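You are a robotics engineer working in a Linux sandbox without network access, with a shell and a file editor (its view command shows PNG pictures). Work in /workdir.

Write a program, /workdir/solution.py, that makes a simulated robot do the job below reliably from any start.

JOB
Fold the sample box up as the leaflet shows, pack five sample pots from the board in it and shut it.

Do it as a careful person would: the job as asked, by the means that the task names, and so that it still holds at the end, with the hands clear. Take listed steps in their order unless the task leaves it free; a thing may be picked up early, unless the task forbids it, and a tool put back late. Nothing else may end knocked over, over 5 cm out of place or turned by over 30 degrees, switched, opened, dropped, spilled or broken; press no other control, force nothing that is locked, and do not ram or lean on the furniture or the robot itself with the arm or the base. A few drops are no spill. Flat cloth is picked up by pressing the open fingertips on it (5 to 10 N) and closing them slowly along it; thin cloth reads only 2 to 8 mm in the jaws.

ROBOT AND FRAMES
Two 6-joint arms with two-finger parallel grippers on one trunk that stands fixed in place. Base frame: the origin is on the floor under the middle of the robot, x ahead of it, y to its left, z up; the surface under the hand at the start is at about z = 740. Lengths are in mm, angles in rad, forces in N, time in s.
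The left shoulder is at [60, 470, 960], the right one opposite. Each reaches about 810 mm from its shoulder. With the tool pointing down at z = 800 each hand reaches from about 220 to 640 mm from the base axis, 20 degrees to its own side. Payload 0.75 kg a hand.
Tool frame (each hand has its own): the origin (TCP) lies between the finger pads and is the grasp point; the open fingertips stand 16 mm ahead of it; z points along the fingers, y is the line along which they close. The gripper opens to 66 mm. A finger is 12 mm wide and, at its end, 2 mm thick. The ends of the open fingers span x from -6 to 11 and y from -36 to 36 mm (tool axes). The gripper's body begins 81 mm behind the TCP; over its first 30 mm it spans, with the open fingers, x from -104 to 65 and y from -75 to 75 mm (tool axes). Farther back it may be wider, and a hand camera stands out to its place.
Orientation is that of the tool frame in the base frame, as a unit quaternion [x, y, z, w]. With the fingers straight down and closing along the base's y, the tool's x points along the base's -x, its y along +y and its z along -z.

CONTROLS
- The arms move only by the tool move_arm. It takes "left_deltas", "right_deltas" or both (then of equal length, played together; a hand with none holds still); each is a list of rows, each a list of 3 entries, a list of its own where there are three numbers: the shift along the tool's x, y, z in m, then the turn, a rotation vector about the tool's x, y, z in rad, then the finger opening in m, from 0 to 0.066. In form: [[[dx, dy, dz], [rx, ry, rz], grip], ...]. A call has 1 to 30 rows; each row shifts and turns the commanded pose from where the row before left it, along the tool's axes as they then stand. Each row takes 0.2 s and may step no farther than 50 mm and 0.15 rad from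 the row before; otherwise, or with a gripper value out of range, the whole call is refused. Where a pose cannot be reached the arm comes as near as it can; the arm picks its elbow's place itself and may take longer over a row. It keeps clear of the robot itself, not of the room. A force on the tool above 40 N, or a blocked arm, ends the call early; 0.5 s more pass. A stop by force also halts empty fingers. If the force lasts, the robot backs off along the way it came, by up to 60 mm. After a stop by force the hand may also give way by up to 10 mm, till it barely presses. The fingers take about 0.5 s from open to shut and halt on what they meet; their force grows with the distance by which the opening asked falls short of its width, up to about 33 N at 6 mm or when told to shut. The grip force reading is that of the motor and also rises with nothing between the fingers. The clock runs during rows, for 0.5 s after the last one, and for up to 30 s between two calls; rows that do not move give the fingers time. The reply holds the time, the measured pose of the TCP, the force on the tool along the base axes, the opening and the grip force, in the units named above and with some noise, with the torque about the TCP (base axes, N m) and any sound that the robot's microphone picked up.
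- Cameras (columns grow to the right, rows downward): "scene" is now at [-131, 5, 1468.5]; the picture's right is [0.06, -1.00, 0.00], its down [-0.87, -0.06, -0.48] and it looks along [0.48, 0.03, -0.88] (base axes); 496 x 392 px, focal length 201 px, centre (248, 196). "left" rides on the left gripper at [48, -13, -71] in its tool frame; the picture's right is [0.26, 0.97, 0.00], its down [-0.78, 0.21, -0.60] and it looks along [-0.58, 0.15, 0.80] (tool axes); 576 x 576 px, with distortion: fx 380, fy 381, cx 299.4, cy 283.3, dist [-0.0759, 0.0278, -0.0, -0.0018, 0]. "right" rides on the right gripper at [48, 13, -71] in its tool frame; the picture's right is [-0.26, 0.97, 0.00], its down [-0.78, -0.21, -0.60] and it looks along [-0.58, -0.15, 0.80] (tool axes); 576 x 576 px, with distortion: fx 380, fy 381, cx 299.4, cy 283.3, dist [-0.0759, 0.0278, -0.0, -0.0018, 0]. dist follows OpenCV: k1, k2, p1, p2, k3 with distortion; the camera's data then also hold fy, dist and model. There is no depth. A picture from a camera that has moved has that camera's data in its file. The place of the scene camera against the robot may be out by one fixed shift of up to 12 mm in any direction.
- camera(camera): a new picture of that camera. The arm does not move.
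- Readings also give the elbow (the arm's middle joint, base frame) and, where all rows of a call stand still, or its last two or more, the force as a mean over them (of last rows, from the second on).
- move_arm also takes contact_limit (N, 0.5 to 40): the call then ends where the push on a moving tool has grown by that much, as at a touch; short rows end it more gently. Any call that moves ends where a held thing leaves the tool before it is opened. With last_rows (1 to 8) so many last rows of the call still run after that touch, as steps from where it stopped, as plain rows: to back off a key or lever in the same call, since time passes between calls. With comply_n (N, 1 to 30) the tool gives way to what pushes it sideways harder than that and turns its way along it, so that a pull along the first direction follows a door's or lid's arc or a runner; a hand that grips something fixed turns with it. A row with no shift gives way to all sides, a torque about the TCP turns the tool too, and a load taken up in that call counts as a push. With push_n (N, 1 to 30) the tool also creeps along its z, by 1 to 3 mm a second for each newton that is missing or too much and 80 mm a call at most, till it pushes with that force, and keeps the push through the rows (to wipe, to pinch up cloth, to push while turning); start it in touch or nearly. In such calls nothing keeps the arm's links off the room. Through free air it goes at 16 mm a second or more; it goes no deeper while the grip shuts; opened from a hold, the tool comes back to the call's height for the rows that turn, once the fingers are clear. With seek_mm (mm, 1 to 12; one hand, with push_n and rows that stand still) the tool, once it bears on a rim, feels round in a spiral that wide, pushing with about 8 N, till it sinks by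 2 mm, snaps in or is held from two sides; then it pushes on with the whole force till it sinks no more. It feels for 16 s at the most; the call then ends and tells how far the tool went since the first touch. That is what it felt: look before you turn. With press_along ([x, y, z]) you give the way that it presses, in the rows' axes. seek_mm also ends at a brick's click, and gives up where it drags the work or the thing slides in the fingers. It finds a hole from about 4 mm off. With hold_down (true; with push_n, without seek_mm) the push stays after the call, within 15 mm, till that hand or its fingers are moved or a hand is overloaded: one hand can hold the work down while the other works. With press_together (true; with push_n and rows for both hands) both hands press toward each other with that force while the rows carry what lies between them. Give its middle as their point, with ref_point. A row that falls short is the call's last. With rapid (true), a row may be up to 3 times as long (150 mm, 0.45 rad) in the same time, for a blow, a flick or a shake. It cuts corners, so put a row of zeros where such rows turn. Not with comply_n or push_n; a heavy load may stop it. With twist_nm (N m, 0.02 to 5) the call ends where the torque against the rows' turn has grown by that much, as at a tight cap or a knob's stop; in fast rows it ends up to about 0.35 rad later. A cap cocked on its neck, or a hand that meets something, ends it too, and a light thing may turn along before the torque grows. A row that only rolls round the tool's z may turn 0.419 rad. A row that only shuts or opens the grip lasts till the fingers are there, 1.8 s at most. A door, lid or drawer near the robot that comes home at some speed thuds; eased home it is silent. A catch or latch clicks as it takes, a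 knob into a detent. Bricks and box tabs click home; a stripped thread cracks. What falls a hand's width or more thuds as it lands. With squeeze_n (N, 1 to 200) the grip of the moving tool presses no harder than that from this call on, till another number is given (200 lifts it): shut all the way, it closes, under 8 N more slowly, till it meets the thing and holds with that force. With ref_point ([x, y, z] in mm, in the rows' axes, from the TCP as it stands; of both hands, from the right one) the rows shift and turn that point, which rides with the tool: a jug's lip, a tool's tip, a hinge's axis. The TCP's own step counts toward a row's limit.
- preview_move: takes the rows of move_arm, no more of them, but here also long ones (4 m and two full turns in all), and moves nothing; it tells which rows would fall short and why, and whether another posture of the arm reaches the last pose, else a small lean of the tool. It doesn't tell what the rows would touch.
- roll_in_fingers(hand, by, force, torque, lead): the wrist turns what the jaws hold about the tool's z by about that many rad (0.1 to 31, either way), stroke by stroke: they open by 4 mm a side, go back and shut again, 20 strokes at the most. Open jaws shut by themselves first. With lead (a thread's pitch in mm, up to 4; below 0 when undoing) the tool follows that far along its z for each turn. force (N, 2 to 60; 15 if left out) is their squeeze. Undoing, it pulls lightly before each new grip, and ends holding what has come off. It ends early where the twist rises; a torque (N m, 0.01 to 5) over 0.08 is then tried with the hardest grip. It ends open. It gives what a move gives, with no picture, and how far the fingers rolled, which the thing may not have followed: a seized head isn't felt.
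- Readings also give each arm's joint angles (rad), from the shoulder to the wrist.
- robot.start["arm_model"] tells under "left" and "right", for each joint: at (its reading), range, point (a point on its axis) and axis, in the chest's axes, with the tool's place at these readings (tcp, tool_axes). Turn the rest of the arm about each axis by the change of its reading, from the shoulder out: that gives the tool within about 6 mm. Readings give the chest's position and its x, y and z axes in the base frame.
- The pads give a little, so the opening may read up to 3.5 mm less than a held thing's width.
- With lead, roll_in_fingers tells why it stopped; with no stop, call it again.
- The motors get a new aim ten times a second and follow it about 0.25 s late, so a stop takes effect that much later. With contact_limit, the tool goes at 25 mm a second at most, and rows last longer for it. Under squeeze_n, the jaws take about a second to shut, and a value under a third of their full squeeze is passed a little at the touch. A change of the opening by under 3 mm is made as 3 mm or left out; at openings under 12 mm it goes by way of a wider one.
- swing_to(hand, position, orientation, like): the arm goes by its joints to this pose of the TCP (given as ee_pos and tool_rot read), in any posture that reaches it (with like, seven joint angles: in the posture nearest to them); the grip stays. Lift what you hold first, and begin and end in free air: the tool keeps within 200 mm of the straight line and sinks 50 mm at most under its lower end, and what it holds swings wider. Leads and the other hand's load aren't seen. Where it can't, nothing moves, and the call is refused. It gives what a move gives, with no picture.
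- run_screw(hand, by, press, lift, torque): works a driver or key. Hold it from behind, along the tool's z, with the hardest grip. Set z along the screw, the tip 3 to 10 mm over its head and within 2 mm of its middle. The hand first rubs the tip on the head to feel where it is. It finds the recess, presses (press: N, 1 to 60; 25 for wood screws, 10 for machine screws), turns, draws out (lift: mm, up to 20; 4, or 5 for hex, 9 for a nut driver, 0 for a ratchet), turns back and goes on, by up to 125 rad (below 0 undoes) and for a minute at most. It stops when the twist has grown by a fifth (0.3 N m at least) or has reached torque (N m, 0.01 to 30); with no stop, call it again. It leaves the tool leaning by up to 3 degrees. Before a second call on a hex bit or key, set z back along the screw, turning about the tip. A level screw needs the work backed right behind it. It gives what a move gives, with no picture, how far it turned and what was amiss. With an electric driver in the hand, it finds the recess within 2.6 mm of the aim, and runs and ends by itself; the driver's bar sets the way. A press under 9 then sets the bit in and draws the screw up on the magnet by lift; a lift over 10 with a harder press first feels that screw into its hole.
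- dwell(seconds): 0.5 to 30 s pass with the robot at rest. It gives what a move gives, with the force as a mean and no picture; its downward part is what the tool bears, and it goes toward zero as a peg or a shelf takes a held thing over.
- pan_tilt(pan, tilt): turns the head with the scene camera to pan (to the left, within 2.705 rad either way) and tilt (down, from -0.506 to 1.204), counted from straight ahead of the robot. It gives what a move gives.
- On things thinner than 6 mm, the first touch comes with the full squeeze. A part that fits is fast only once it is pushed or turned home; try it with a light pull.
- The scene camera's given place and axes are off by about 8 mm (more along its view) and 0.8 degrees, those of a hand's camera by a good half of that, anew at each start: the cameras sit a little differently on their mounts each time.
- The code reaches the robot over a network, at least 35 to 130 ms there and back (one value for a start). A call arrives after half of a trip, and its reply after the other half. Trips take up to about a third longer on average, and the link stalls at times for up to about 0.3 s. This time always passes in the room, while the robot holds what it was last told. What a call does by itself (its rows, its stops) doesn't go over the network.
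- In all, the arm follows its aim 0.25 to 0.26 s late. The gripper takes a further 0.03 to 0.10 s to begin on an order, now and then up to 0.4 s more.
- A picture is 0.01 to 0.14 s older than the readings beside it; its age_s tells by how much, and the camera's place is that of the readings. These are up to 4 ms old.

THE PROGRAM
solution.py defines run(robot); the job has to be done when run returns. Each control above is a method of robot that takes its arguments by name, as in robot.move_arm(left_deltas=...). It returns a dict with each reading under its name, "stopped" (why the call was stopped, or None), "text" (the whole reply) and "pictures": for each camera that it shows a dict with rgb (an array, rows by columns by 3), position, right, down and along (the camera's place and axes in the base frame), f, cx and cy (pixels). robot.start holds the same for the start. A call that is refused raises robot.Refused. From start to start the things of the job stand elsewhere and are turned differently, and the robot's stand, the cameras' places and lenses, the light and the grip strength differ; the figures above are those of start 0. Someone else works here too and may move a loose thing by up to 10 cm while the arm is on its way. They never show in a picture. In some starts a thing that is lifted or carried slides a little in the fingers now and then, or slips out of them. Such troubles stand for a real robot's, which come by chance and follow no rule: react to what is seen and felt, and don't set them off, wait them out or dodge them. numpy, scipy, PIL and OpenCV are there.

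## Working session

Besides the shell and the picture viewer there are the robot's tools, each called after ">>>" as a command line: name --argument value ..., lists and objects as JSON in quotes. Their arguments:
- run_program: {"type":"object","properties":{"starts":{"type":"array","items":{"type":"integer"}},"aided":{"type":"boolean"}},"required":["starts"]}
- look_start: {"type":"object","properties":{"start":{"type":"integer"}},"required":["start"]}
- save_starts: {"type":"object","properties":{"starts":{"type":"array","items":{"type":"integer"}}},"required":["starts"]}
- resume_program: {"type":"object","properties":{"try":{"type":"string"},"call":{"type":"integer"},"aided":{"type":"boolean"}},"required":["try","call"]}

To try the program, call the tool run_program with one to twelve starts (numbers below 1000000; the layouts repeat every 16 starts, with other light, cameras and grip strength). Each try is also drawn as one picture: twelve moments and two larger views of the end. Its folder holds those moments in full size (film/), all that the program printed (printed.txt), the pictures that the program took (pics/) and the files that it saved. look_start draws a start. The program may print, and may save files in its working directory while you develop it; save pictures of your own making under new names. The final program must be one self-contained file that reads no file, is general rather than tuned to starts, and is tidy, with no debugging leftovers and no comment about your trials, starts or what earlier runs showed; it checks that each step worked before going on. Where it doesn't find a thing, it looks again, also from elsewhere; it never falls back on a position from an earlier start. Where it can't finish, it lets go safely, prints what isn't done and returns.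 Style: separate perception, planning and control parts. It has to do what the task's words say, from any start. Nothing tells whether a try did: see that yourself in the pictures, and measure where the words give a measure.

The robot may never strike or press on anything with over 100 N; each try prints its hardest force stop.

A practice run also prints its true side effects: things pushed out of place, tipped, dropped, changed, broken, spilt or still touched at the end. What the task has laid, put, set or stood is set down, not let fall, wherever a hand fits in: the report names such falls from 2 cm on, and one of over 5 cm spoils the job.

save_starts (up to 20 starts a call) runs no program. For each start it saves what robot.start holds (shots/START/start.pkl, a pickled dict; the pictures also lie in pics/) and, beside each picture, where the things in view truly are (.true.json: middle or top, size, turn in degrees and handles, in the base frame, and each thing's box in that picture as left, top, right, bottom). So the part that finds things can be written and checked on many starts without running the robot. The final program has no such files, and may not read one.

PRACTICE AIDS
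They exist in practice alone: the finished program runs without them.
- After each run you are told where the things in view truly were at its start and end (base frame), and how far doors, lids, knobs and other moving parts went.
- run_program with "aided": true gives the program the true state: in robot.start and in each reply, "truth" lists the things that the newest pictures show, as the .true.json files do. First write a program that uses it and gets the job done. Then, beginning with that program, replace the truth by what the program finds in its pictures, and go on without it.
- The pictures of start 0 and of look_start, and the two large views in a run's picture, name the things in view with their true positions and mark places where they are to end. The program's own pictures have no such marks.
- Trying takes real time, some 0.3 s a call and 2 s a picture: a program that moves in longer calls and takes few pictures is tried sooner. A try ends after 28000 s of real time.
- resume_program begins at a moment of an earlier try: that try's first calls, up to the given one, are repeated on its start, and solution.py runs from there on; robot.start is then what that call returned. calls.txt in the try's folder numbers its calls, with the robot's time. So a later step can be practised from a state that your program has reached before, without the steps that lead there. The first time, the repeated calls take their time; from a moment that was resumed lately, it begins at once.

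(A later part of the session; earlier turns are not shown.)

>>> run_program --starts '[45,35,43,34,37,46,47,32,36,40,41,39]' --aided true

```text
start 45: the program ran to its end; ended at 1797 s after 744 calls; force stops 1, the hardest at 41 N; side effects: none; picture: runs/108_start45/film.png
truly, at the start (base frame, mm): sample box middle [304.0, 292.0, 741.0], turned -96.0 degrees; sample pot middle [363.0, -121.0, 761.0], turned 157.0 degrees; sample box inside top [306.0, 292.0, 743.0], turned -96.0 degrees; sample pot middle [325.0, -196.0, 761.0], turned -169.0 degrees; sample pot middle [402.0, -45.0, 761.0], turned 123.0 degrees; sample pot middle [311.0, -46.0, 761.0], turned 140.0 degrees; sample pot middle [273.0, -122.0, 761.0], turned 174.0 degrees; sample box back wall middle [402.0, 282.0, 741.0], turned to -0.0 degrees (shut 90.0, open 0.0); sample box right side middle [291.0, 167.0, 741.0], turned to 0.0 degrees (shut 90.0, open 0.0); sample box right back ear middle [388.0, 157.0, 741.0], turned to 0.0 degrees (shut 90.0, open 0.0); sample box lid middle [495.0, 272.0, 741.0], turned to -0.0 degrees (shut 90.0, open 0.0); sample box front wall middle [206.0, 303.0, 741.0], turned to -0.0 degrees (shut 90.0, open 0.0); sample box right lid wing middle [486.0, 157.0, 741.0], turned to 0.0 degrees (shut 90.0, open 0.0); board middle [328.0, -103.0, 744.0], turned 153.0 degrees; sample box left side middle [317.0, 418.0, 741.0], turned to 0.0 degrees (shut 90.0, open 0.0); sample box left back ear middle [415.0, 407.0, 741.0], turned to 0.0 degrees (shut 90.0, open 0.0)
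truly, at the end (base frame, mm): sample box middle [567.0, -30.0, 741.0], turned 3.0 degrees; sample pot middle [568.0, -29.0, 755.0], turned 102.0 degrees; sample box inside top [567.0, -28.0, 743.0], turned 3.0 degrees; sample pot middle [517.0, -8.0, 755.0], turned 84.0 degrees; sample pot middle [517.0, -57.0, 755.0], turned -158.0 degrees; sample pot middle [311.0, -47.0, 761.0], turned 140.0 degrees; sample pot middle [402.0, -45.0, 761.0], turned 123.0 degrees; box leaflet middle [557.0, 623.0, 873.0], turned -98.0 degrees
truly, parts that move: sample box back wall turns from 90 (shut) to 0 (open) degrees: -0 at the start, -0.8 to 90.5 on the way, 40.2 at the end; sample box right side turns from 90 (shut) to 0 (open) degrees: 0 at the start, 0 to 145 on the way, 89 at the end; sample box right back ear turns from 90 (shut) to 0 (open) degrees: 0 at the start, -19.8 to 139.9 on the way, 85 at the end; sample box lid turns from 90 (shut) to 0 (open) degrees: -0 at the start, -0.3 to 6.4 on the way, -0.3 at the end; sample box front wall turns from 90 (shut) to 0 (open) degrees: -0 at the start, -0.1 to 90.6 on the way, 89.5 at the end; sample box right lid wing turns from 90 (shut) to 0 (open) degrees: 0 at the start, 0 to 172 on the way, 90.9 at the end; sample box left side turns from 90 (shut) to 0 (open) degrees: 0 at the start, 0 to 147.5 on the way, 89.5 at the end; sample box left back ear turns from 90 (shut) to 0 (open) degrees: 0 at the start, -27.1 to 143.9 on the way, 85.6 at the end
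Traceback (most recent call last): | File "solution.py", line 2582, in pack | File "solution.py", line 2591, in recover | File "solution.py", line 2577, in pack | <run_path>.Trouble: no pot is in sight and in reach
13 done 13 troubles ['pots'] 1777s

start 35: the program ran to its end; ended at 1602 s after 661 calls; force stops 1, the hardest at 48 N; side effects: none; picture: runs/108_start35/film.png
truly, at the start (base frame, mm): sample box middle [341.0, 211.0, 741.0], turned -88.0 degrees; sample pot middle [330.0, -129.0, 761.0], turned 37.0 degrees; sample box inside top [342.0, 211.0, 743.0], turned -88.0 degrees; sample pot middle [283.0, -58.0, 761.0], turned 71.0 degrees; sample pot middle [373.0, -50.0, 761.0], turned 54.0 degrees; sample pot middle [377.0, -200.0, 761.0], turned 3.0 degrees; sample pot middle [420.0, -121.0, 761.0], turned 20.0 degrees; sample box right front ear middle [244.0, 82.0, 741.0], turned to -0.0 degrees (shut 90.0, open 0.0); sample box right side middle [344.0, 85.0, 741.0], turned to 0.0 degrees (shut 90.0, open 0.0); board middle [363.0, -107.0, 744.0], turned 33.0 degrees; sample box front wall middle [242.0, 208.0, 741.0], turned to -0.0 degrees (shut 90.0, open 0.0); sample box wall top middle [214.0, 208.0, 741.0], turned to -0.0 degrees (shut 90.0, open 0.0); sample box inner wall middle [187.0, 207.0, 741.0], turned to -0.0 degrees (shut 90.0, open 0.0); sample box right back ear middle [442.0, 88.0, 741.0], turned to 0.0 degrees (shut 90.0, open 0.0); sample box back wall middle [439.0, 214.0, 741.0], turned to -0.0 degrees (shut 90.0, open 0.0); sample box left front ear middle [237.0, 334.0, 741.0], turned to -0.0 degrees (shut 90.0, open 0.0)
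truly, at the end (base frame, mm): sample box middle [326.0, 130.0, 741.0], turned -13.0 degrees
truly, parts that move: sample box right front ear turns from 90 (shut) to 0 (open) degrees: -0 at the start, -15.3 to 138.7 on the way, 89.6 at the end; sample box right side turns from 90 (shut) to 0 (open) degrees: 0 at the start, 0 to 143.4 on the way, 89.2 at the end; sample box front wall turns from 90 (shut) to 0 (open) degrees: -0 at the start, -0.1 to 90.5 on the way, 89.5 at the end; sample box wall top turns from 90 (shut) to 0 (open) degrees: -0 at the start, -0 to 97.2 on the way, 80.5 at the end; sample box inner wall turns from 90 (shut) to 0 (open) degrees: -0 at the start, -0.1 to 109.3 on the way, 98.6 at the end; sample box right back ear turns from 90 (shut) to 0 (open) degrees: 0 at the start, -15.9 to 138.9 on the way, 89.5 at the end; sample box back wall turns from 90 (shut) to 0 (open) degrees: -0 at the start, -0.8 to 90.6 on the way, 89 at the end; sample box left front ear turns from 90 (shut) to 0 (open) degrees: -0 at the start, -28 to 145.4 on the way, 89.6 at the end
15 done 2 troubles [] 1626s

start 43: the program ran to its end; ended at 1644 s after 642 calls; force stops 0; side effects: none; picture: runs/108_start43/film.png
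truly, at the start (base frame, mm): sample box middle [327.0, 128.0, 741.0], turned -80.0 degrees; sample pot middle [309.0, -106.0, 761.0], turned 85.0 degrees; sample box inside top [329.0, 129.0, 743.0], turned -80.0 degrees; sample pot middle [311.0, -197.0, 761.0], turned 68.0 degrees; sample pot middle [235.0, -159.0, 761.0], turned 102.0 degrees; sample pot middle [387.0, -235.0, 761.0], turned 34.0 degrees; sample pot middle [385.0, -144.0, 761.0], turned 51.0 degrees; sample box right side middle [349.0, 4.0, 741.0], turned to 0.0 degrees (shut 90.0, open 0.0); sample box front wall middle [230.0, 111.0, 741.0], turned to -0.0 degrees (shut 90.0, open 0.0); sample box back wall middle [424.0, 146.0, 741.0], turned to -0.0 degrees (shut 90.0, open 0.0); sample box right back ear middle [446.0, 22.0, 741.0], turned to 0.0 degrees (shut 90.0, open 0.0); sample box right front ear middle [251.0, -13.0, 741.0], turned to -0.0 degrees (shut 90.0, open 0.0); sample box left side middle [305.0, 253.0, 741.0], turned to 0.0 degrees (shut 90.0, open 0.0); board middle [329.0, -161.0, 744.0], turned 64.0 degrees; sample box left back ear middle [401.0, 270.0, 741.0], turned to 0.0 degrees (shut 90.0, open 0.0); sample box left front ear middle [206.0, 235.0, 741.0], turned to -0.0 degrees (shut 90.0, open 0.0)
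truly, at the end (base frame, mm): sample box middle [322.0, 111.0, 741.0], turned -126.0 degrees; sample pot middle [309.0, -107.0, 761.0], turned 85.0 degrees; sample box inside top [324.0, 110.0, 743.0], turned -126.0 degrees; sample pot middle [311.0, -197.0, 761.0], turned 68.0 degrees; sample pot middle [235.0, -159.0, 761.0], turned 102.0 degrees; sample pot middle [387.0, -235.0, 761.0], turned 34.0 degrees; sample pot middle [385.0, -144.0, 761.0], turned 51.0 degrees; box leaflet middle [562.0, 531.0, 873.0], turned -85.0 degrees; board middle [329.0, -161.0, 744.0], turned 64.0 degrees
truly, parts that move: sample box right side turns from 90 (shut) to 0 (open) degrees: 0 at the start, 0 to 144.3 on the way, 89.5 at the end; sample box front wall turns from 90 (shut) to 0 (open) degrees: -0 at the start, -0 to 90.5 on the way, 89.5 at the end; sample box back wall turns from 90 (shut) to 0 (open) degrees: -0 at the start, -0.4 to 89 on the way, 40.8 at the end; sample box right back ear turns from 90 (shut) to 0 (open) degrees: 0 at the start, -18.3 to 144 on the way, 85.7 at the end; sample box right front ear turns from 90 (shut) to 0 (open) degrees: -0 at the start, -18 to 142.5 on the way, 89.6 at the end; sample box left side turns from 90 (shut) to 0 (open) degrees: 0 at the start, 0 to 148.7 on the way, 89.9 at the end; sample box left back ear turns from 90 (shut) to 0 (open) degrees: 0 at the start, -29.8 to 146.7 on the way, 86.7 at the end; sample box left front ear turns from 90 (shut) to 0 (open) degrees: -0 at the start, -29.3 to 147.4 on the way, 89.6 at the end
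Traceback (most recent call last): | File "solution.py", line 2582, in pack | File "solution.py", line 2591, in recover | File "solution.py", line 2577, in pack | <run_path>.Trouble: no pot is in sight and in reach
13 done 13 troubles ['pots'] 1787s

start 34: the program ran to its end; ended at 1731 s after 701 calls; force stops 0; side effects: none; picture: runs/108_start34/film.png
truly, at the start (base frame, mm): sample box middle [295.0, 114.0, 741.0], turned -119.0 degrees; sample pot middle [453.0, -335.0, 761.0], turned -144.0 degrees; sample box inside top [297.0, 113.0, 743.0], turned -119.0 degrees; sample pot middle [458.0, -165.0, 761.0], turned 148.0 degrees; sample pot middle [374.0, -290.0, 761.0], turned -161.0 degrees; sample pot middle [455.0, -250.0, 761.0], turned -178.0 degrees; sample pot middle [377.0, -205.0, 761.0], turned 165.0 degrees; sample box back wall middle [381.0, 65.0, 741.0], turned to -0.0 degrees (shut 90.0, open 0.0); sample box right back ear middle [319.0, -44.0, 741.0], turned to 0.0 degrees (shut 90.0, open 0.0); sample box lid middle [463.0, 19.0, 741.0], turned to 0.0 degrees (shut 90.0, open 0.0); sample box right side middle [233.0, 4.0, 741.0], turned to 0.0 degrees (shut 90.0, open 0.0); sample box right lid wing middle [408.0, -83.0, 741.0], turned to 0.0 degrees (shut 90.0, open 0.0); sample box left back ear middle [442.0, 175.0, 741.0], turned to 0.0 degrees (shut 90.0, open 0.0); board middle [416.0, -249.0, 744.0], turned 178.0 degrees; sample box left side middle [357.0, 223.0, 741.0], turned to 0.0 degrees (shut 90.0, open 0.0); sample box front wall middle [209.0, 162.0, 741.0], turned to -0.0 degrees (shut 90.0, open 0.0)
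truly, at the end (base frame, mm): sample box inside top [341.0, 133.0, 743.0], turned 9.0 degrees; board middle [415.0, -249.0, 744.0], turned 178.0 degrees; box leaflet middle [566.0, 495.0, 873.0], turned -96.0 degrees
truly, parts that move: sample box back wall turns from 90 (shut) to 0 (open) degrees: -0 at the start, -0.6 to 90.5 on the way, 87.5 at the end; sample box right back ear turns from 90 (shut) to 0 (open) degrees: 0 at the start, -17 to 142 on the way, 89.4 at the end; sample box lid turns from 90 (shut) to 0 (open) degrees: 0 at the start, -0.1 to 93.3 on the way, 93.3 at the end; sample box right side turns from 90 (shut) to 0 (open) degrees: 0 at the start, 0 to 143.7 on the way, 89.3 at the end; sample box right lid wing turns from 90 (shut) to 0 (open) degrees: 0 at the start, 0 to 170.9 on the way, 91.8 at the end; sample box left back ear turns from 90 (shut) to 0 (open) degrees: 0 at the start, -22.5 to 144.5 on the way, 89.4 at the end; sample box left side turns from 90 (shut) to 0 (open) degrees: 0 at the start, 0 to 145.9 on the way, 89.7 at the end; sample box front wall turns from 90 (shut) to 0 (open) degrees: -0 at the start, -0.1 to 90.8 on the way, 89.4 at the end
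15 done 0 troubles [] 1681s

start 37: the program ran to its end; ended at 1602 s after 684 calls; force stops 1, the hardest at 43 N; side effects: none; picture: runs/108_start37/film.png
truly, at the start (base frame, mm): sample box middle [301.0, 221.0, 741.0], turned 27.0 degrees; sample pot middle [240.0, -67.0, 761.0], turned 65.0 degrees; sample box inside top [300.0, 223.0, 743.0], turned 27.0 degrees; sample pot middle [318.0, -219.0, 761.0], turned -3.0 degrees; sample pot middle [370.0, -144.0, 761.0], turned 14.0 degrees; sample pot middle [331.0, -69.0, 761.0], turned 48.0 degrees; sample pot middle [279.0, -143.0, 761.0], turned 31.0 degrees; board middle [315.0, -125.0, 744.0], turned 27.0 degrees; sample box wall top middle [358.0, 108.0, 741.0], turned to -0.0 degrees (shut 90.0, open 0.0); sample box front wall middle [345.0, 133.0, 741.0], turned to -0.0 degrees (shut 90.0, open 0.0); sample box inner wall middle [370.0, 84.0, 741.0], turned to -0.0 degrees (shut 90.0, open 0.0); sample box left front ear middle [234.0, 75.0, 741.0], turned to -0.0 degrees (shut 90.0, open 0.0); sample box right front ear middle [458.0, 189.0, 741.0], turned to -0.0 degrees (shut 90.0, open 0.0); sample box right side middle [413.0, 278.0, 741.0], turned to 0.0 degrees (shut 90.0, open 0.0); sample box back wall middle [256.0, 309.0, 741.0], turned to -0.0 degrees (shut 90.0, open 0.0); sample box right back ear middle [368.0, 366.0, 741.0], turned to 0.0 degrees (shut 90.0, open 0.0)
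truly, at the end (base frame, mm): sample box middle [509.0, -11.0, 741.0], turned -154.0 degrees; sample pot middle [508.0, -11.0, 755.0], turned -47.0 degrees; sample box inside top [510.0, -12.0, 743.0], turned -154.0 degrees; sample pot middle [473.0, -59.0, 755.0], turned -148.0 degrees; sample pot middle [451.0, -9.0, 755.0], turned 140.0 degrees; sample pot middle [569.0, -13.0, 755.0], turned -45.0 degrees; sample pot middle [331.0, -69.0, 761.0], turned 48.0 degrees; sample box right lid wing middle [490.0, -189.0, 837.0], turned to 90.1 degrees (shut 90.0, open 0.0)
truly, parts that move: sample box wall top turns from 90 (shut) to 0 (open) degrees: -0 at the start, -0 to 97.9 on the way, 81.8 at the end; sample box front wall turns from 90 (shut) to 0 (open) degrees: -0 at the start, -0.1 to 90.7 on the way, 89.5 at the end; sample box inner wall turns from 90 (shut) to 0 (open) degrees: -0 at the start, -2.6 to 109.2 on the way, 97.3 at the end; sample box left front ear turns from 90 (shut) to 0 (open) degrees: -0 at the start, -20.3 to 149.7 on the way, 89.6 at the end; sample box right front ear turns from 90 (shut) to 0 (open) degrees: -0 at the start, -19.7 to 146.2 on the way, 89.6 at the end; sample box right side turns from 90 (shut) to 0 (open) degrees: 0 at the start, 0 to 145 on the way, 89.6 at the end; sample box back wall turns from 90 (shut) to 0 (open) degrees: -0 at the start, -0.5 to 88.8 on the way, 41 at the end; sample box right back ear turns from 90 (shut) to 0 (open) degrees: 0 at the start, -20.1 to 146.5 on the way, 86.4 at the end
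Traceback (most recent call last): | File "solution.py", line 2582, in pack | File "solution.py", line 2591, in recover | File "solution.py", line 2577, in pack | <run_path>.Trouble: no pot is in sight and in reach
13 done 13 troubles ['pots'] 1606s

start 46: the program ran to its end; ended at 1684 s after 678 calls; force stops 1, the hardest at 40 N; side effects: none; picture: runs/108_start46/film.png
truly, at the start (base frame, mm): sample box middle [338.0, 290.0, 741.0], turned -123.0 degrees; sample pot middle [368.0, -85.0, 761.0], turned -78.0 degrees; sample box inside top [340.0, 289.0, 743.0], turned -123.0 degrees; sample pot middle [421.0, -158.0, 761.0], turned -61.0 degrees; sample pot middle [452.0, -73.0, 761.0], turned -44.0 degrees; sample pot middle [284.0, -97.0, 761.0], turned -112.0 degrees; sample pot middle [337.0, -170.0, 761.0], turned -95.0 degrees; sample box back wall middle [421.0, 235.0, 741.0], turned to -0.0 degrees (shut 90.0, open 0.0); sample box right back ear middle [351.0, 130.0, 741.0], turned to 0.0 degrees (shut 90.0, open 0.0); sample box right side middle [269.0, 184.0, 741.0], turned to 0.0 degrees (shut 90.0, open 0.0); board middle [374.0, -125.0, 744.0], turned -82.0 degrees; sample box lid middle [499.0, 184.0, 741.0], turned to 0.0 degrees (shut 90.0, open 0.0); sample box right lid wing middle [438.0, 85.0, 741.0], turned to 0.0 degrees (shut 90.0, open 0.0); sample box front wall middle [256.0, 344.0, 741.0], turned to -0.0 degrees (shut 90.0, open 0.0); sample box left back ear middle [490.0, 341.0, 741.0], turned to 0.0 degrees (shut 90.0, open 0.0); sample box left side middle [408.0, 395.0, 741.0], turned to 0.0 degrees (shut 90.0, open 0.0)
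truly, at the end (base frame, mm): sample box inside top [387.0, 121.0, 743.0], turned 23.0 degrees
truly, parts that move: sample box back wall turns from 90 (shut) to 0 (open) degrees: -0 at the start, -0.4 to 90.6 on the way, 87.8 at the end; sample box right back ear turns from 90 (shut) to 0 (open) degrees: 0 at the start, -19.9 to 151.7 on the way, 89.4 at the end; sample box right side turns from 90 (shut) to 0 (open) degrees: 0 at the start, 0 to 145 on the way, 89.5 at the end; sample box lid turns from 90 (shut) to 0 (open) degrees: 0 at the start, -0.3 to 93.9 on the way, 93.9 at the end; sample box right lid wing turns from 90 (shut) to 0 (open) degrees: 0 at the start, 0 to 169.9 on the way, 99.7 at the end; sample box front wall turns from 90 (shut) to 0 (open) degrees: -0 at the start, -0.3 to 90.7 on the way, 89.4 at the end; sample box left back ear turns from 90 (shut) to 0 (open) degrees: 0 at the start, -24.6 to 146.4 on the way, 89.4 at the end; sample box left side turns from 90 (shut) to 0 (open) degrees: 0 at the start, 0 to 146.7 on the way, 89.5 at the end
15 done 3 troubles [] 1687s

start 47: the program ran to its end; ended at 1770 s after 735 calls; force stops 0; side effects: sample pot pink is still touched; picture: runs/108_start47/film.png
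truly, at the start (base frame, mm): sample box middle [381.0, 261.0, 741.0], turned -51.0 degrees; sample pot middle [469.0, -88.0, 761.0], turned 134.0 degrees; sample box inside top [382.0, 262.0, 743.0], turned -51.0 degrees; sample pot middle [513.0, -167.0, 761.0], turned 151.0 degrees; sample pot middle [423.0, -159.0, 761.0], turned 168.0 degrees; sample pot middle [467.0, -238.0, 761.0], turned -175.0 degrees; sample pot middle [559.0, -95.0, 761.0], turned 117.0 degrees; sample box wall top middle [282.0, 181.0, 741.0], turned to -0.0 degrees (shut 90.0, open 0.0); sample box front wall middle [304.0, 199.0, 741.0], turned to -0.0 degrees (shut 90.0, open 0.0); sample box inner wall middle [261.0, 164.0, 741.0], turned to -0.0 degrees (shut 90.0, open 0.0); sample box right front ear middle [382.0, 100.0, 741.0], turned to -0.0 degrees (shut 90.0, open 0.0); board middle [479.0, -145.0, 744.0], turned 147.0 degrees; sample box right side middle [460.0, 162.0, 741.0], turned to 0.0 degrees (shut 90.0, open 0.0); sample box left front ear middle [224.0, 296.0, 741.0], turned to -0.0 degrees (shut 90.0, open 0.0); sample box left side middle [302.0, 359.0, 741.0], turned to 0.0 degrees (shut 90.0, open 0.0); sample box back wall middle [458.0, 323.0, 741.0], turned to -0.0 degrees (shut 90.0, open 0.0)
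truly, at the end (base frame, mm): sample box middle [339.0, 136.0, 741.0], turned -23.0 degrees; sample pot middle [394.0, 143.0, 755.0], turned 14.0 degrees; sample box inside top [340.0, 138.0, 743.0], turned -23.0 degrees; sample pot middle [290.0, -11.0, 760.0], turned 154.0 degrees; sample pot middle [559.0, -95.0, 761.0], turned 117.0 degrees; sample pot middle [467.0, -238.0, 761.0], turned -175.0 degrees; sample pot middle [513.0, -166.0, 761.0], turned 151.0 degrees; sample box front wall middle [310.0, 68.0, 766.0], turned to 89.4 degrees (shut 90.0, open 0.0); sample box inner wall middle [312.0, 74.0, 767.0], turned to 96.0 degrees (shut 90.0, open 0.0); sample box wall top middle [311.0, 71.0, 791.0], turned to 83.1 degrees (shut 90.0, open 0.0); sample box right side middle [433.0, 96.0, 766.0], turned to 88.9 degrees (shut 90.0, open 0.0); sample box left side middle [245.0, 177.0, 766.0], turned to 89.0 degrees (shut 90.0, open 0.0); board middle [479.0, -145.0, 744.0], turned 147.0 degrees; sample box left back ear middle [299.0, 233.0, 766.0], turned to 85.2 degrees (shut 90.0, open 0.0); sample box back wall middle [375.0, 221.0, 758.0], turned to 42.0 degrees (shut 90.0, open 0.0); sample box lid middle [403.0, 285.0, 821.0], turned to 0.2 degrees (shut 90.0, open 0.0)
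truly, parts that move: sample box wall top turns from 90 (shut) to 0 (open) degrees: -0 at the start, -0 to 98.1 on the way, 83.1 at the end; sample box front wall turns from 90 (shut) to 0 (open) degrees: -0 at the start, -0.5 to 90.8 on the way, 89.4 at the end; sample box inner wall turns from 90 (shut) to 0 (open) degrees: -0 at the start, -0.8 to 109.3 on the way, 96 at the end; sample box right front ear turns from 90 (shut) to 0 (open) degrees: -0 at the start, -16.7 to 137.2 on the way, 89.6 at the end; sample box right side turns from 90 (shut) to 0 (open) degrees: 0 at the start, 0 to 143.7 on the way, 88.9 at the end; sample box left front ear turns from 90 (shut) to 0 (open) degrees: -0 at the start, -23.3 to 136.7 on the way, 89.6 at the end; sample box left side turns from 90 (shut) to 0 (open) degrees: 0 at the start, 0 to 146.4 on the way, 89 at the end; sample box back wall turns from 90 (shut) to 0 (open) degrees: -0 at the start, -0.2 to 90.5 on the way, 42 at the end
Traceback (most recent call last): | File "solution.py", line 2478, in carry | File "solution.py", line 2466, in pick | File "solution.py", line 2267, in expect | <run_path>.Trouble: the pot is not between the fingers
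13 done 13 troubles ['pots'] 1708s

start 32: the program ran to its end; ended at 1506 s after 616 calls; force stops 0; side effects: none; picture: runs/108_start32/film.png
truly, at the start (base frame, mm): sample box middle [409.0, 206.0, 741.0], turned -19.0 degrees; sample pot middle [424.0, -297.0, 761.0], turned -157.0 degrees; sample box inside top [409.0, 208.0, 743.0], turned -19.0 degrees; sample pot middle [445.0, -215.0, 761.0], turned 169.0 degrees; sample pot middle [357.0, -236.0, 761.0], turned -174.0 degrees; sample pot middle [467.0, -133.0, 761.0], turned 135.0 degrees; sample pot middle [378.0, -154.0, 761.0], turned 152.0 degrees; sample box inner wall middle [360.0, 60.0, 741.0], turned to -0.0 degrees (shut 90.0, open 0.0); sample box wall top middle [369.0, 86.0, 741.0], turned to -0.0 degrees (shut 90.0, open 0.0); sample box left front ear middle [258.0, 151.0, 741.0], turned to -0.0 degrees (shut 90.0, open 0.0); sample box front wall middle [377.0, 112.0, 741.0], turned to -0.0 degrees (shut 90.0, open 0.0); board middle [406.0, -205.0, 744.0], turned 165.0 degrees; sample box left side middle [289.0, 246.0, 741.0], turned to 0.0 degrees (shut 90.0, open 0.0); sample box right front ear middle [497.0, 71.0, 741.0], turned to -0.0 degrees (shut 90.0, open 0.0); sample box right side middle [529.0, 166.0, 741.0], turned to 0.0 degrees (shut 90.0, open 0.0); sample box left back ear middle [321.0, 339.0, 741.0], turned to 0.0 degrees (shut 90.0, open 0.0)
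truly, at the end (base frame, mm): sample box inside top [388.0, 113.0, 743.0], turned -36.0 degrees; board middle [406.0, -205.0, 744.0], turned 165.0 degrees
truly, parts that move: sample box inner wall turns from 90 (shut) to 0 (open) degrees: -0 at the start, -0.6 to 109.2 on the way, 97 at the end; sample box wall top turns from 90 (shut) to 0 (open) degrees: -0 at the start, -0 to 98.2 on the way, 82.1 at the end; sample box left front ear turns from 90 (shut) to 0 (open) degrees: -0 at the start, -16.8 to 141.1 on the way, 89.8 at the end; sample box front wall turns from 90 (shut) to 0 (open) degrees: -0 at the start, -0.1 to 90.8 on the way, 89.5 at the end; sample box left side turns from 90 (shut) to 0 (open) degrees: 0 at the start, 0 to 143.8 on the way, 89.4 at the end; sample box right front ear turns from 90 (shut) to 0 (open) degrees: -0 at the start, -13.9 to 146.3 on the way, 89.6 at the end; sample box right side turns from 90 (shut) to 0 (open) degrees: 0 at the start, 0 to 142.8 on the way, 89.3 at the end; sample box left back ear turns from 90 (shut) to 0 (open) degrees: 0 at the start, -17.1 to 138.7 on the way, 89.4 at the end
15 done 1 troubles [] 1500s

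start 36: the program ran to its end; ended at 1653 s after 646 calls; force stops 0; side effects: none; picture: runs/108_start36/film.png
truly, at the start (base frame, mm): sample box middle [350.0, 170.0, 741.0], turned -4.0 degrees; sample pot middle [398.0, -191.0, 761.0], turned 113.0 degrees; sample box inside top [350.0, 171.0, 743.0], turned -4.0 degrees; sample pot middle [347.0, -258.0, 761.0], turned 147.0 degrees; sample pot middle [295.0, -326.0, 761.0], turned -179.0 degrees; sample pot middle [257.0, -244.0, 761.0], turned 164.0 degrees; sample pot middle [309.0, -176.0, 761.0], turned 130.0 degrees; sample box inner wall middle [339.0, 16.0, 741.0], turned to -0.0 degrees (shut 90.0, open 0.0); sample box wall top middle [341.0, 43.0, 741.0], turned to -0.0 degrees (shut 90.0, open 0.0); sample box front wall middle [343.0, 71.0, 741.0], turned to -0.0 degrees (shut 90.0, open 0.0); sample box left front ear middle [217.0, 80.0, 741.0], turned to -0.0 degrees (shut 90.0, open 0.0); board middle [315.0, -234.0, 744.0], turned 143.0 degrees; sample box left side middle [224.0, 179.0, 741.0], turned to 0.0 degrees (shut 90.0, open 0.0); sample box right front ear middle [468.0, 61.0, 741.0], turned to -0.0 degrees (shut 90.0, open 0.0); sample box right side middle [476.0, 160.0, 741.0], turned to 0.0 degrees (shut 90.0, open 0.0); sample box back wall middle [358.0, 268.0, 741.0], turned to -0.0 degrees (shut 90.0, open 0.0)
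truly, at the end (base frame, mm): sample box middle [375.0, 94.0, 741.0], turned -17.0 degrees; board middle [315.0, -234.0, 744.0], turned 143.0 degrees
truly, parts that move: sample box inner wall turns from 90 (shut) to 0 (open) degrees: -0 at the start, -0.7 to 109.4 on the way, 97.3 at the end; sample box wall top turns from 90 (shut) to 0 (open) degrees: -0 at the start, -0 to 98.1 on the way, 81.8 at the end; sample box front wall turns from 90 (shut) to 0 (open) degrees: -0 at the start, -0.1 to 90.8 on the way, 89.5 at the end; sample box left front ear turns from 90 (shut) to 0 (open) degrees: -0 at the start, -14.7 to 149.6 on the way, 89.6 at the end; sample box left side turns from 90 (shut) to 0 (open) degrees: 0 at the start, 0 to 143.1 on the way, 89.7 at the end; sample box right front ear turns from 90 (shut) to 0 (open) degrees: -0 at the start, -12.1 to 144.6 on the way, 89.6 at the end; sample box right side turns from 90 (shut) to 0 (open) degrees: 0 at the start, 0 to 141.9 on the way, 89.5 at the end; sample box back wall turns from 90 (shut) to 0 (open) degrees: -0 at the start, -0.8 to 90.6 on the way, 87.4 at the end
15 done 0 troubles [] 1667s

start 40: the program ran to its end; ended at 1856 s after 701 calls; force stops 0; side effects: none; picture: runs/108_start40/film.png
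truly, at the start (base frame, mm): sample box middle [294.0, 197.0, 741.0], turned -63.0 degrees; sample pot middle [339.0, -145.0, 761.0], turned -89.0 degrees; sample box inside top [296.0, 197.0, 743.0], turned -63.0 degrees; sample pot middle [490.0, -148.0, 761.0], turned -38.0 degrees; sample pot middle [417.0, -192.0, 761.0], turned -72.0 degrees; sample pot middle [412.0, -101.0, 761.0], turned -55.0 degrees; sample pot middle [485.0, -57.0, 761.0], turned -21.0 degrees; sample box right front ear middle [261.0, 39.0, 741.0], turned to -0.0 degrees (shut 90.0, open 0.0); sample box front wall middle [206.0, 153.0, 741.0], turned to -0.0 degrees (shut 90.0, open 0.0); sample box right side middle [351.0, 84.0, 741.0], turned to 0.0 degrees (shut 90.0, open 0.0); sample box wall top middle [181.0, 140.0, 741.0], turned to -0.0 degrees (shut 90.0, open 0.0); board middle [433.0, -136.0, 744.0], turned -59.0 degrees; sample box inner wall middle [157.0, 128.0, 741.0], turned to -0.0 degrees (shut 90.0, open 0.0); sample box right back ear middle [439.0, 128.0, 741.0], turned to 0.0 degrees (shut 90.0, open 0.0); sample box back wall middle [383.0, 241.0, 741.0], turned to -0.0 degrees (shut 90.0, open 0.0); sample box left front ear middle [149.0, 265.0, 741.0], turned to -0.0 degrees (shut 90.0, open 0.0)
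truly, at the end (base frame, mm): sample box middle [326.0, 122.0, 741.0], turned -51.0 degrees; sample pot middle [339.0, -146.0, 761.0], turned -89.0 degrees; sample box inside top [327.0, 123.0, 743.0], turned -51.0 degrees; sample pot middle [490.0, -148.0, 761.0], turned -38.0 degrees; sample pot middle [417.0, -192.0, 761.0], turned -72.0 degrees; sample pot middle [412.0, -101.0, 761.0], turned -55.0 degrees; sample pot middle [484.0, -57.0, 761.0], turned -21.0 degrees; sample box left lid wing middle [386.0, 297.0, 832.0], turned to 90.2 degrees (shut 90.0, open 0.0)
truly, parts that move: sample box right front ear turns from 90 (shut) to 0 (open) degrees: -0 at the start, -17.9 to 143.2 on the way, 89.6 at the end; sample box front wall turns from 90 (shut) to 0 (open) degrees: -0 at the start, -0.1 to 90.8 on the way, 89.5 at the end; sample box right side turns from 90 (shut) to 0 (open) degrees: 0 at the start, 0 to 144.2 on the way, 90.1 at the end; sample box wall top turns from 90 (shut) to 0 (open) degrees: -0 at the start, -0 to 98.2 on the way, 81.6 at the end; sample box inner wall turns from 90 (shut) to 0 (open) degrees: -0 at the start, -1.8 to 109.3 on the way, 97.5 at the end; sample box right back ear turns from 90 (shut) to 0 (open) degrees: 0 at the start, -18.2 to 146.5 on the way, 87.3 at the end; sample box back wall turns from 90 (shut) to 0 (open) degrees: -0 at the start, -0.1 to 85.7 on the way, 38.7 at the end; sample box left front ear turns from 90 (shut) to 0 (open) degrees: -0 at the start, -16.9 to 145.5 on the way, 89.6 at the end
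Traceback (most recent call last): | File "solution.py", line 2582, in pack | File "solution.py", line 2591, in recover | File "solution.py", line 2577, in pack | <run_path>.Trouble: no pot is in sight and in reach
13 done 13 troubles ['pots'] 1915s

start 41: the program ran to its end; ended at 1455 s after 613 calls; force stops 1, the hardest at 40 N; side effects: none; picture: runs/108_start41/film.png
truly, at the start (base frame, mm): sample box middle [344.0, 172.0, 741.0], turned -68.0 degrees; sample pot middle [455.0, -207.0, 761.0], turned -122.0 degrees; sample box inside top [346.0, 172.0, 743.0], turned -68.0 degrees; sample pot middle [426.0, -127.0, 761.0], turned -156.0 degrees; sample pot middle [397.0, -47.0, 761.0], turned 170.0 degrees; sample pot middle [336.0, -115.0, 761.0], turned -173.0 degrees; sample pot middle [365.0, -194.0, 761.0], turned -139.0 degrees; sample box front wall middle [253.0, 135.0, 741.0], turned to -0.0 degrees (shut 90.0, open 0.0); sample box right side middle [391.0, 55.0, 741.0], turned to 0.0 degrees (shut 90.0, open 0.0); sample box wall top middle [227.0, 125.0, 741.0], turned to -0.0 degrees (shut 90.0, open 0.0); sample box right front ear middle [298.0, 18.0, 741.0], turned to -0.0 degrees (shut 90.0, open 0.0); sample box inner wall middle [201.0, 115.0, 741.0], turned to -0.0 degrees (shut 90.0, open 0.0); sample box back wall middle [436.0, 208.0, 741.0], turned to -0.0 degrees (shut 90.0, open 0.0); sample box right back ear middle [482.0, 91.0, 741.0], turned to 0.0 degrees (shut 90.0, open 0.0); sample box left side middle [298.0, 289.0, 741.0], turned to 0.0 degrees (shut 90.0, open 0.0); board middle [388.0, -141.0, 744.0], turned -160.0 degrees
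truly, at the end (base frame, mm): 
truly, parts that move: sample box front wall turns from 90 (shut) to 0 (open) degrees: -0 at the start, -0.1 to 90.8 on the way, 89.5 at the end; sample box right side turns from 90 (shut) to 0 (open) degrees: 0 at the start, 0 to 143.6 on the way, 90.1 at the end; sample box wall top turns from 90 (shut) to 0 (open) degrees: -0 at the start, -0 to 96.9 on the way, 82 at the end; sample box right front ear turns from 90 (shut) to 0 (open) degrees: -0 at the start, -16.4 to 137.4 on the way, 89.6 at the end; sample box inner wall turns from 90 (shut) to 0 (open) degrees: -0 at the start, -2.3 to 109.3 on the way, 97.1 at the end; sample box back wall turns from 90 (shut) to 0 (open) degrees: -0 at the start, -0.8 to 90.6 on the way, 87.3 at the end; sample box right back ear turns from 90 (shut) to 0 (open) degrees: 0 at the start, -16.7 to 154 on the way, 89.4 at the end; sample box left side turns from 90 (shut) to 0 (open) degrees: 0 at the start, 0 to 147.5 on the way, 89.7 at the end
15 done 1 troubles [] 1451s

start 39: the program ran to its end; ended at 1570 s after 629 calls; force stops 1, the hardest at 47 N; side effects: none; picture: runs/108_start39/film.png
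truly, at the start (base frame, mm): sample box middle [404.0, 277.0, 741.0], turned -96.0 degrees; sample pot middle [378.0, 3.0, 761.0], turned -148.0 degrees; sample box inside top [405.0, 277.0, 743.0], turned -96.0 degrees; sample pot middle [453.0, -127.0, 761.0], turned -97.0 degrees; sample pot middle [453.0, -37.0, 761.0], turned -114.0 degrees; sample pot middle [528.0, -77.0, 761.0], turned -80.0 degrees; sample pot middle [378.0, -87.0, 761.0], turned -131.0 degrees; board middle [434.0, -72.0, 744.0], turned -118.0 degrees; sample box front wall middle [305.0, 288.0, 741.0], turned to -0.0 degrees (shut 90.0, open 0.0); sample box back wall middle [502.0, 266.0, 741.0], turned to -0.0 degrees (shut 90.0, open 0.0); sample box right side middle [389.0, 151.0, 741.0], turned to 0.0 degrees (shut 90.0, open 0.0); sample box wall top middle [278.0, 291.0, 741.0], turned to -0.0 degrees (shut 90.0, open 0.0); sample box left side middle [418.0, 402.0, 741.0], turned to 0.0 degrees (shut 90.0, open 0.0); sample box right front ear middle [290.0, 163.0, 741.0], turned to -0.0 degrees (shut 90.0, open 0.0); sample box inner wall middle [250.0, 294.0, 741.0], turned to -0.0 degrees (shut 90.0, open 0.0); sample box right back ear middle [487.0, 141.0, 741.0], turned to 0.0 degrees (shut 90.0, open 0.0)
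truly, at the end (base frame, mm): sample box middle [323.0, 152.0, 741.0], turned -1.0 degrees
truly, parts that move: sample box front wall turns from 90 (shut) to 0 (open) degrees: -0 at the start, -0.2 to 90.8 on the way, 89.5 at the end; sample box back wall turns from 90 (shut) to 0 (open) degrees: -0 at the start, -0.7 to 90.6 on the way, 87.5 at the end; sample box right side turns from 90 (shut) to 0 (open) degrees: 0 at the start, 0 to 142.9 on the way, 89.5 at the end; sample box wall top turns from 90 (shut) to 0 (open) degrees: -0 at the start, -0 to 98.3 on the way, 82 at the end; sample box left side turns from 90 (shut) to 0 (open) degrees: 0 at the start, 0 to 144.4 on the way, 89.4 at the end; sample box right front ear turns from 90 (shut) to 0 (open) degrees: -0 at the start, -14.2 to 144.8 on the way, 89.6 at the end; sample box inner wall turns from 90 (shut) to 0 (open) degrees: -0 at the start, -0.5 to 109.1 on the way, 97.1 at the end; sample box right back ear turns from 90 (shut) to 0 (open) degrees: 0 at the start, -14.5 to 141.1 on the way, 89.4 at the end
15 done 2 troubles [] 1567s
```

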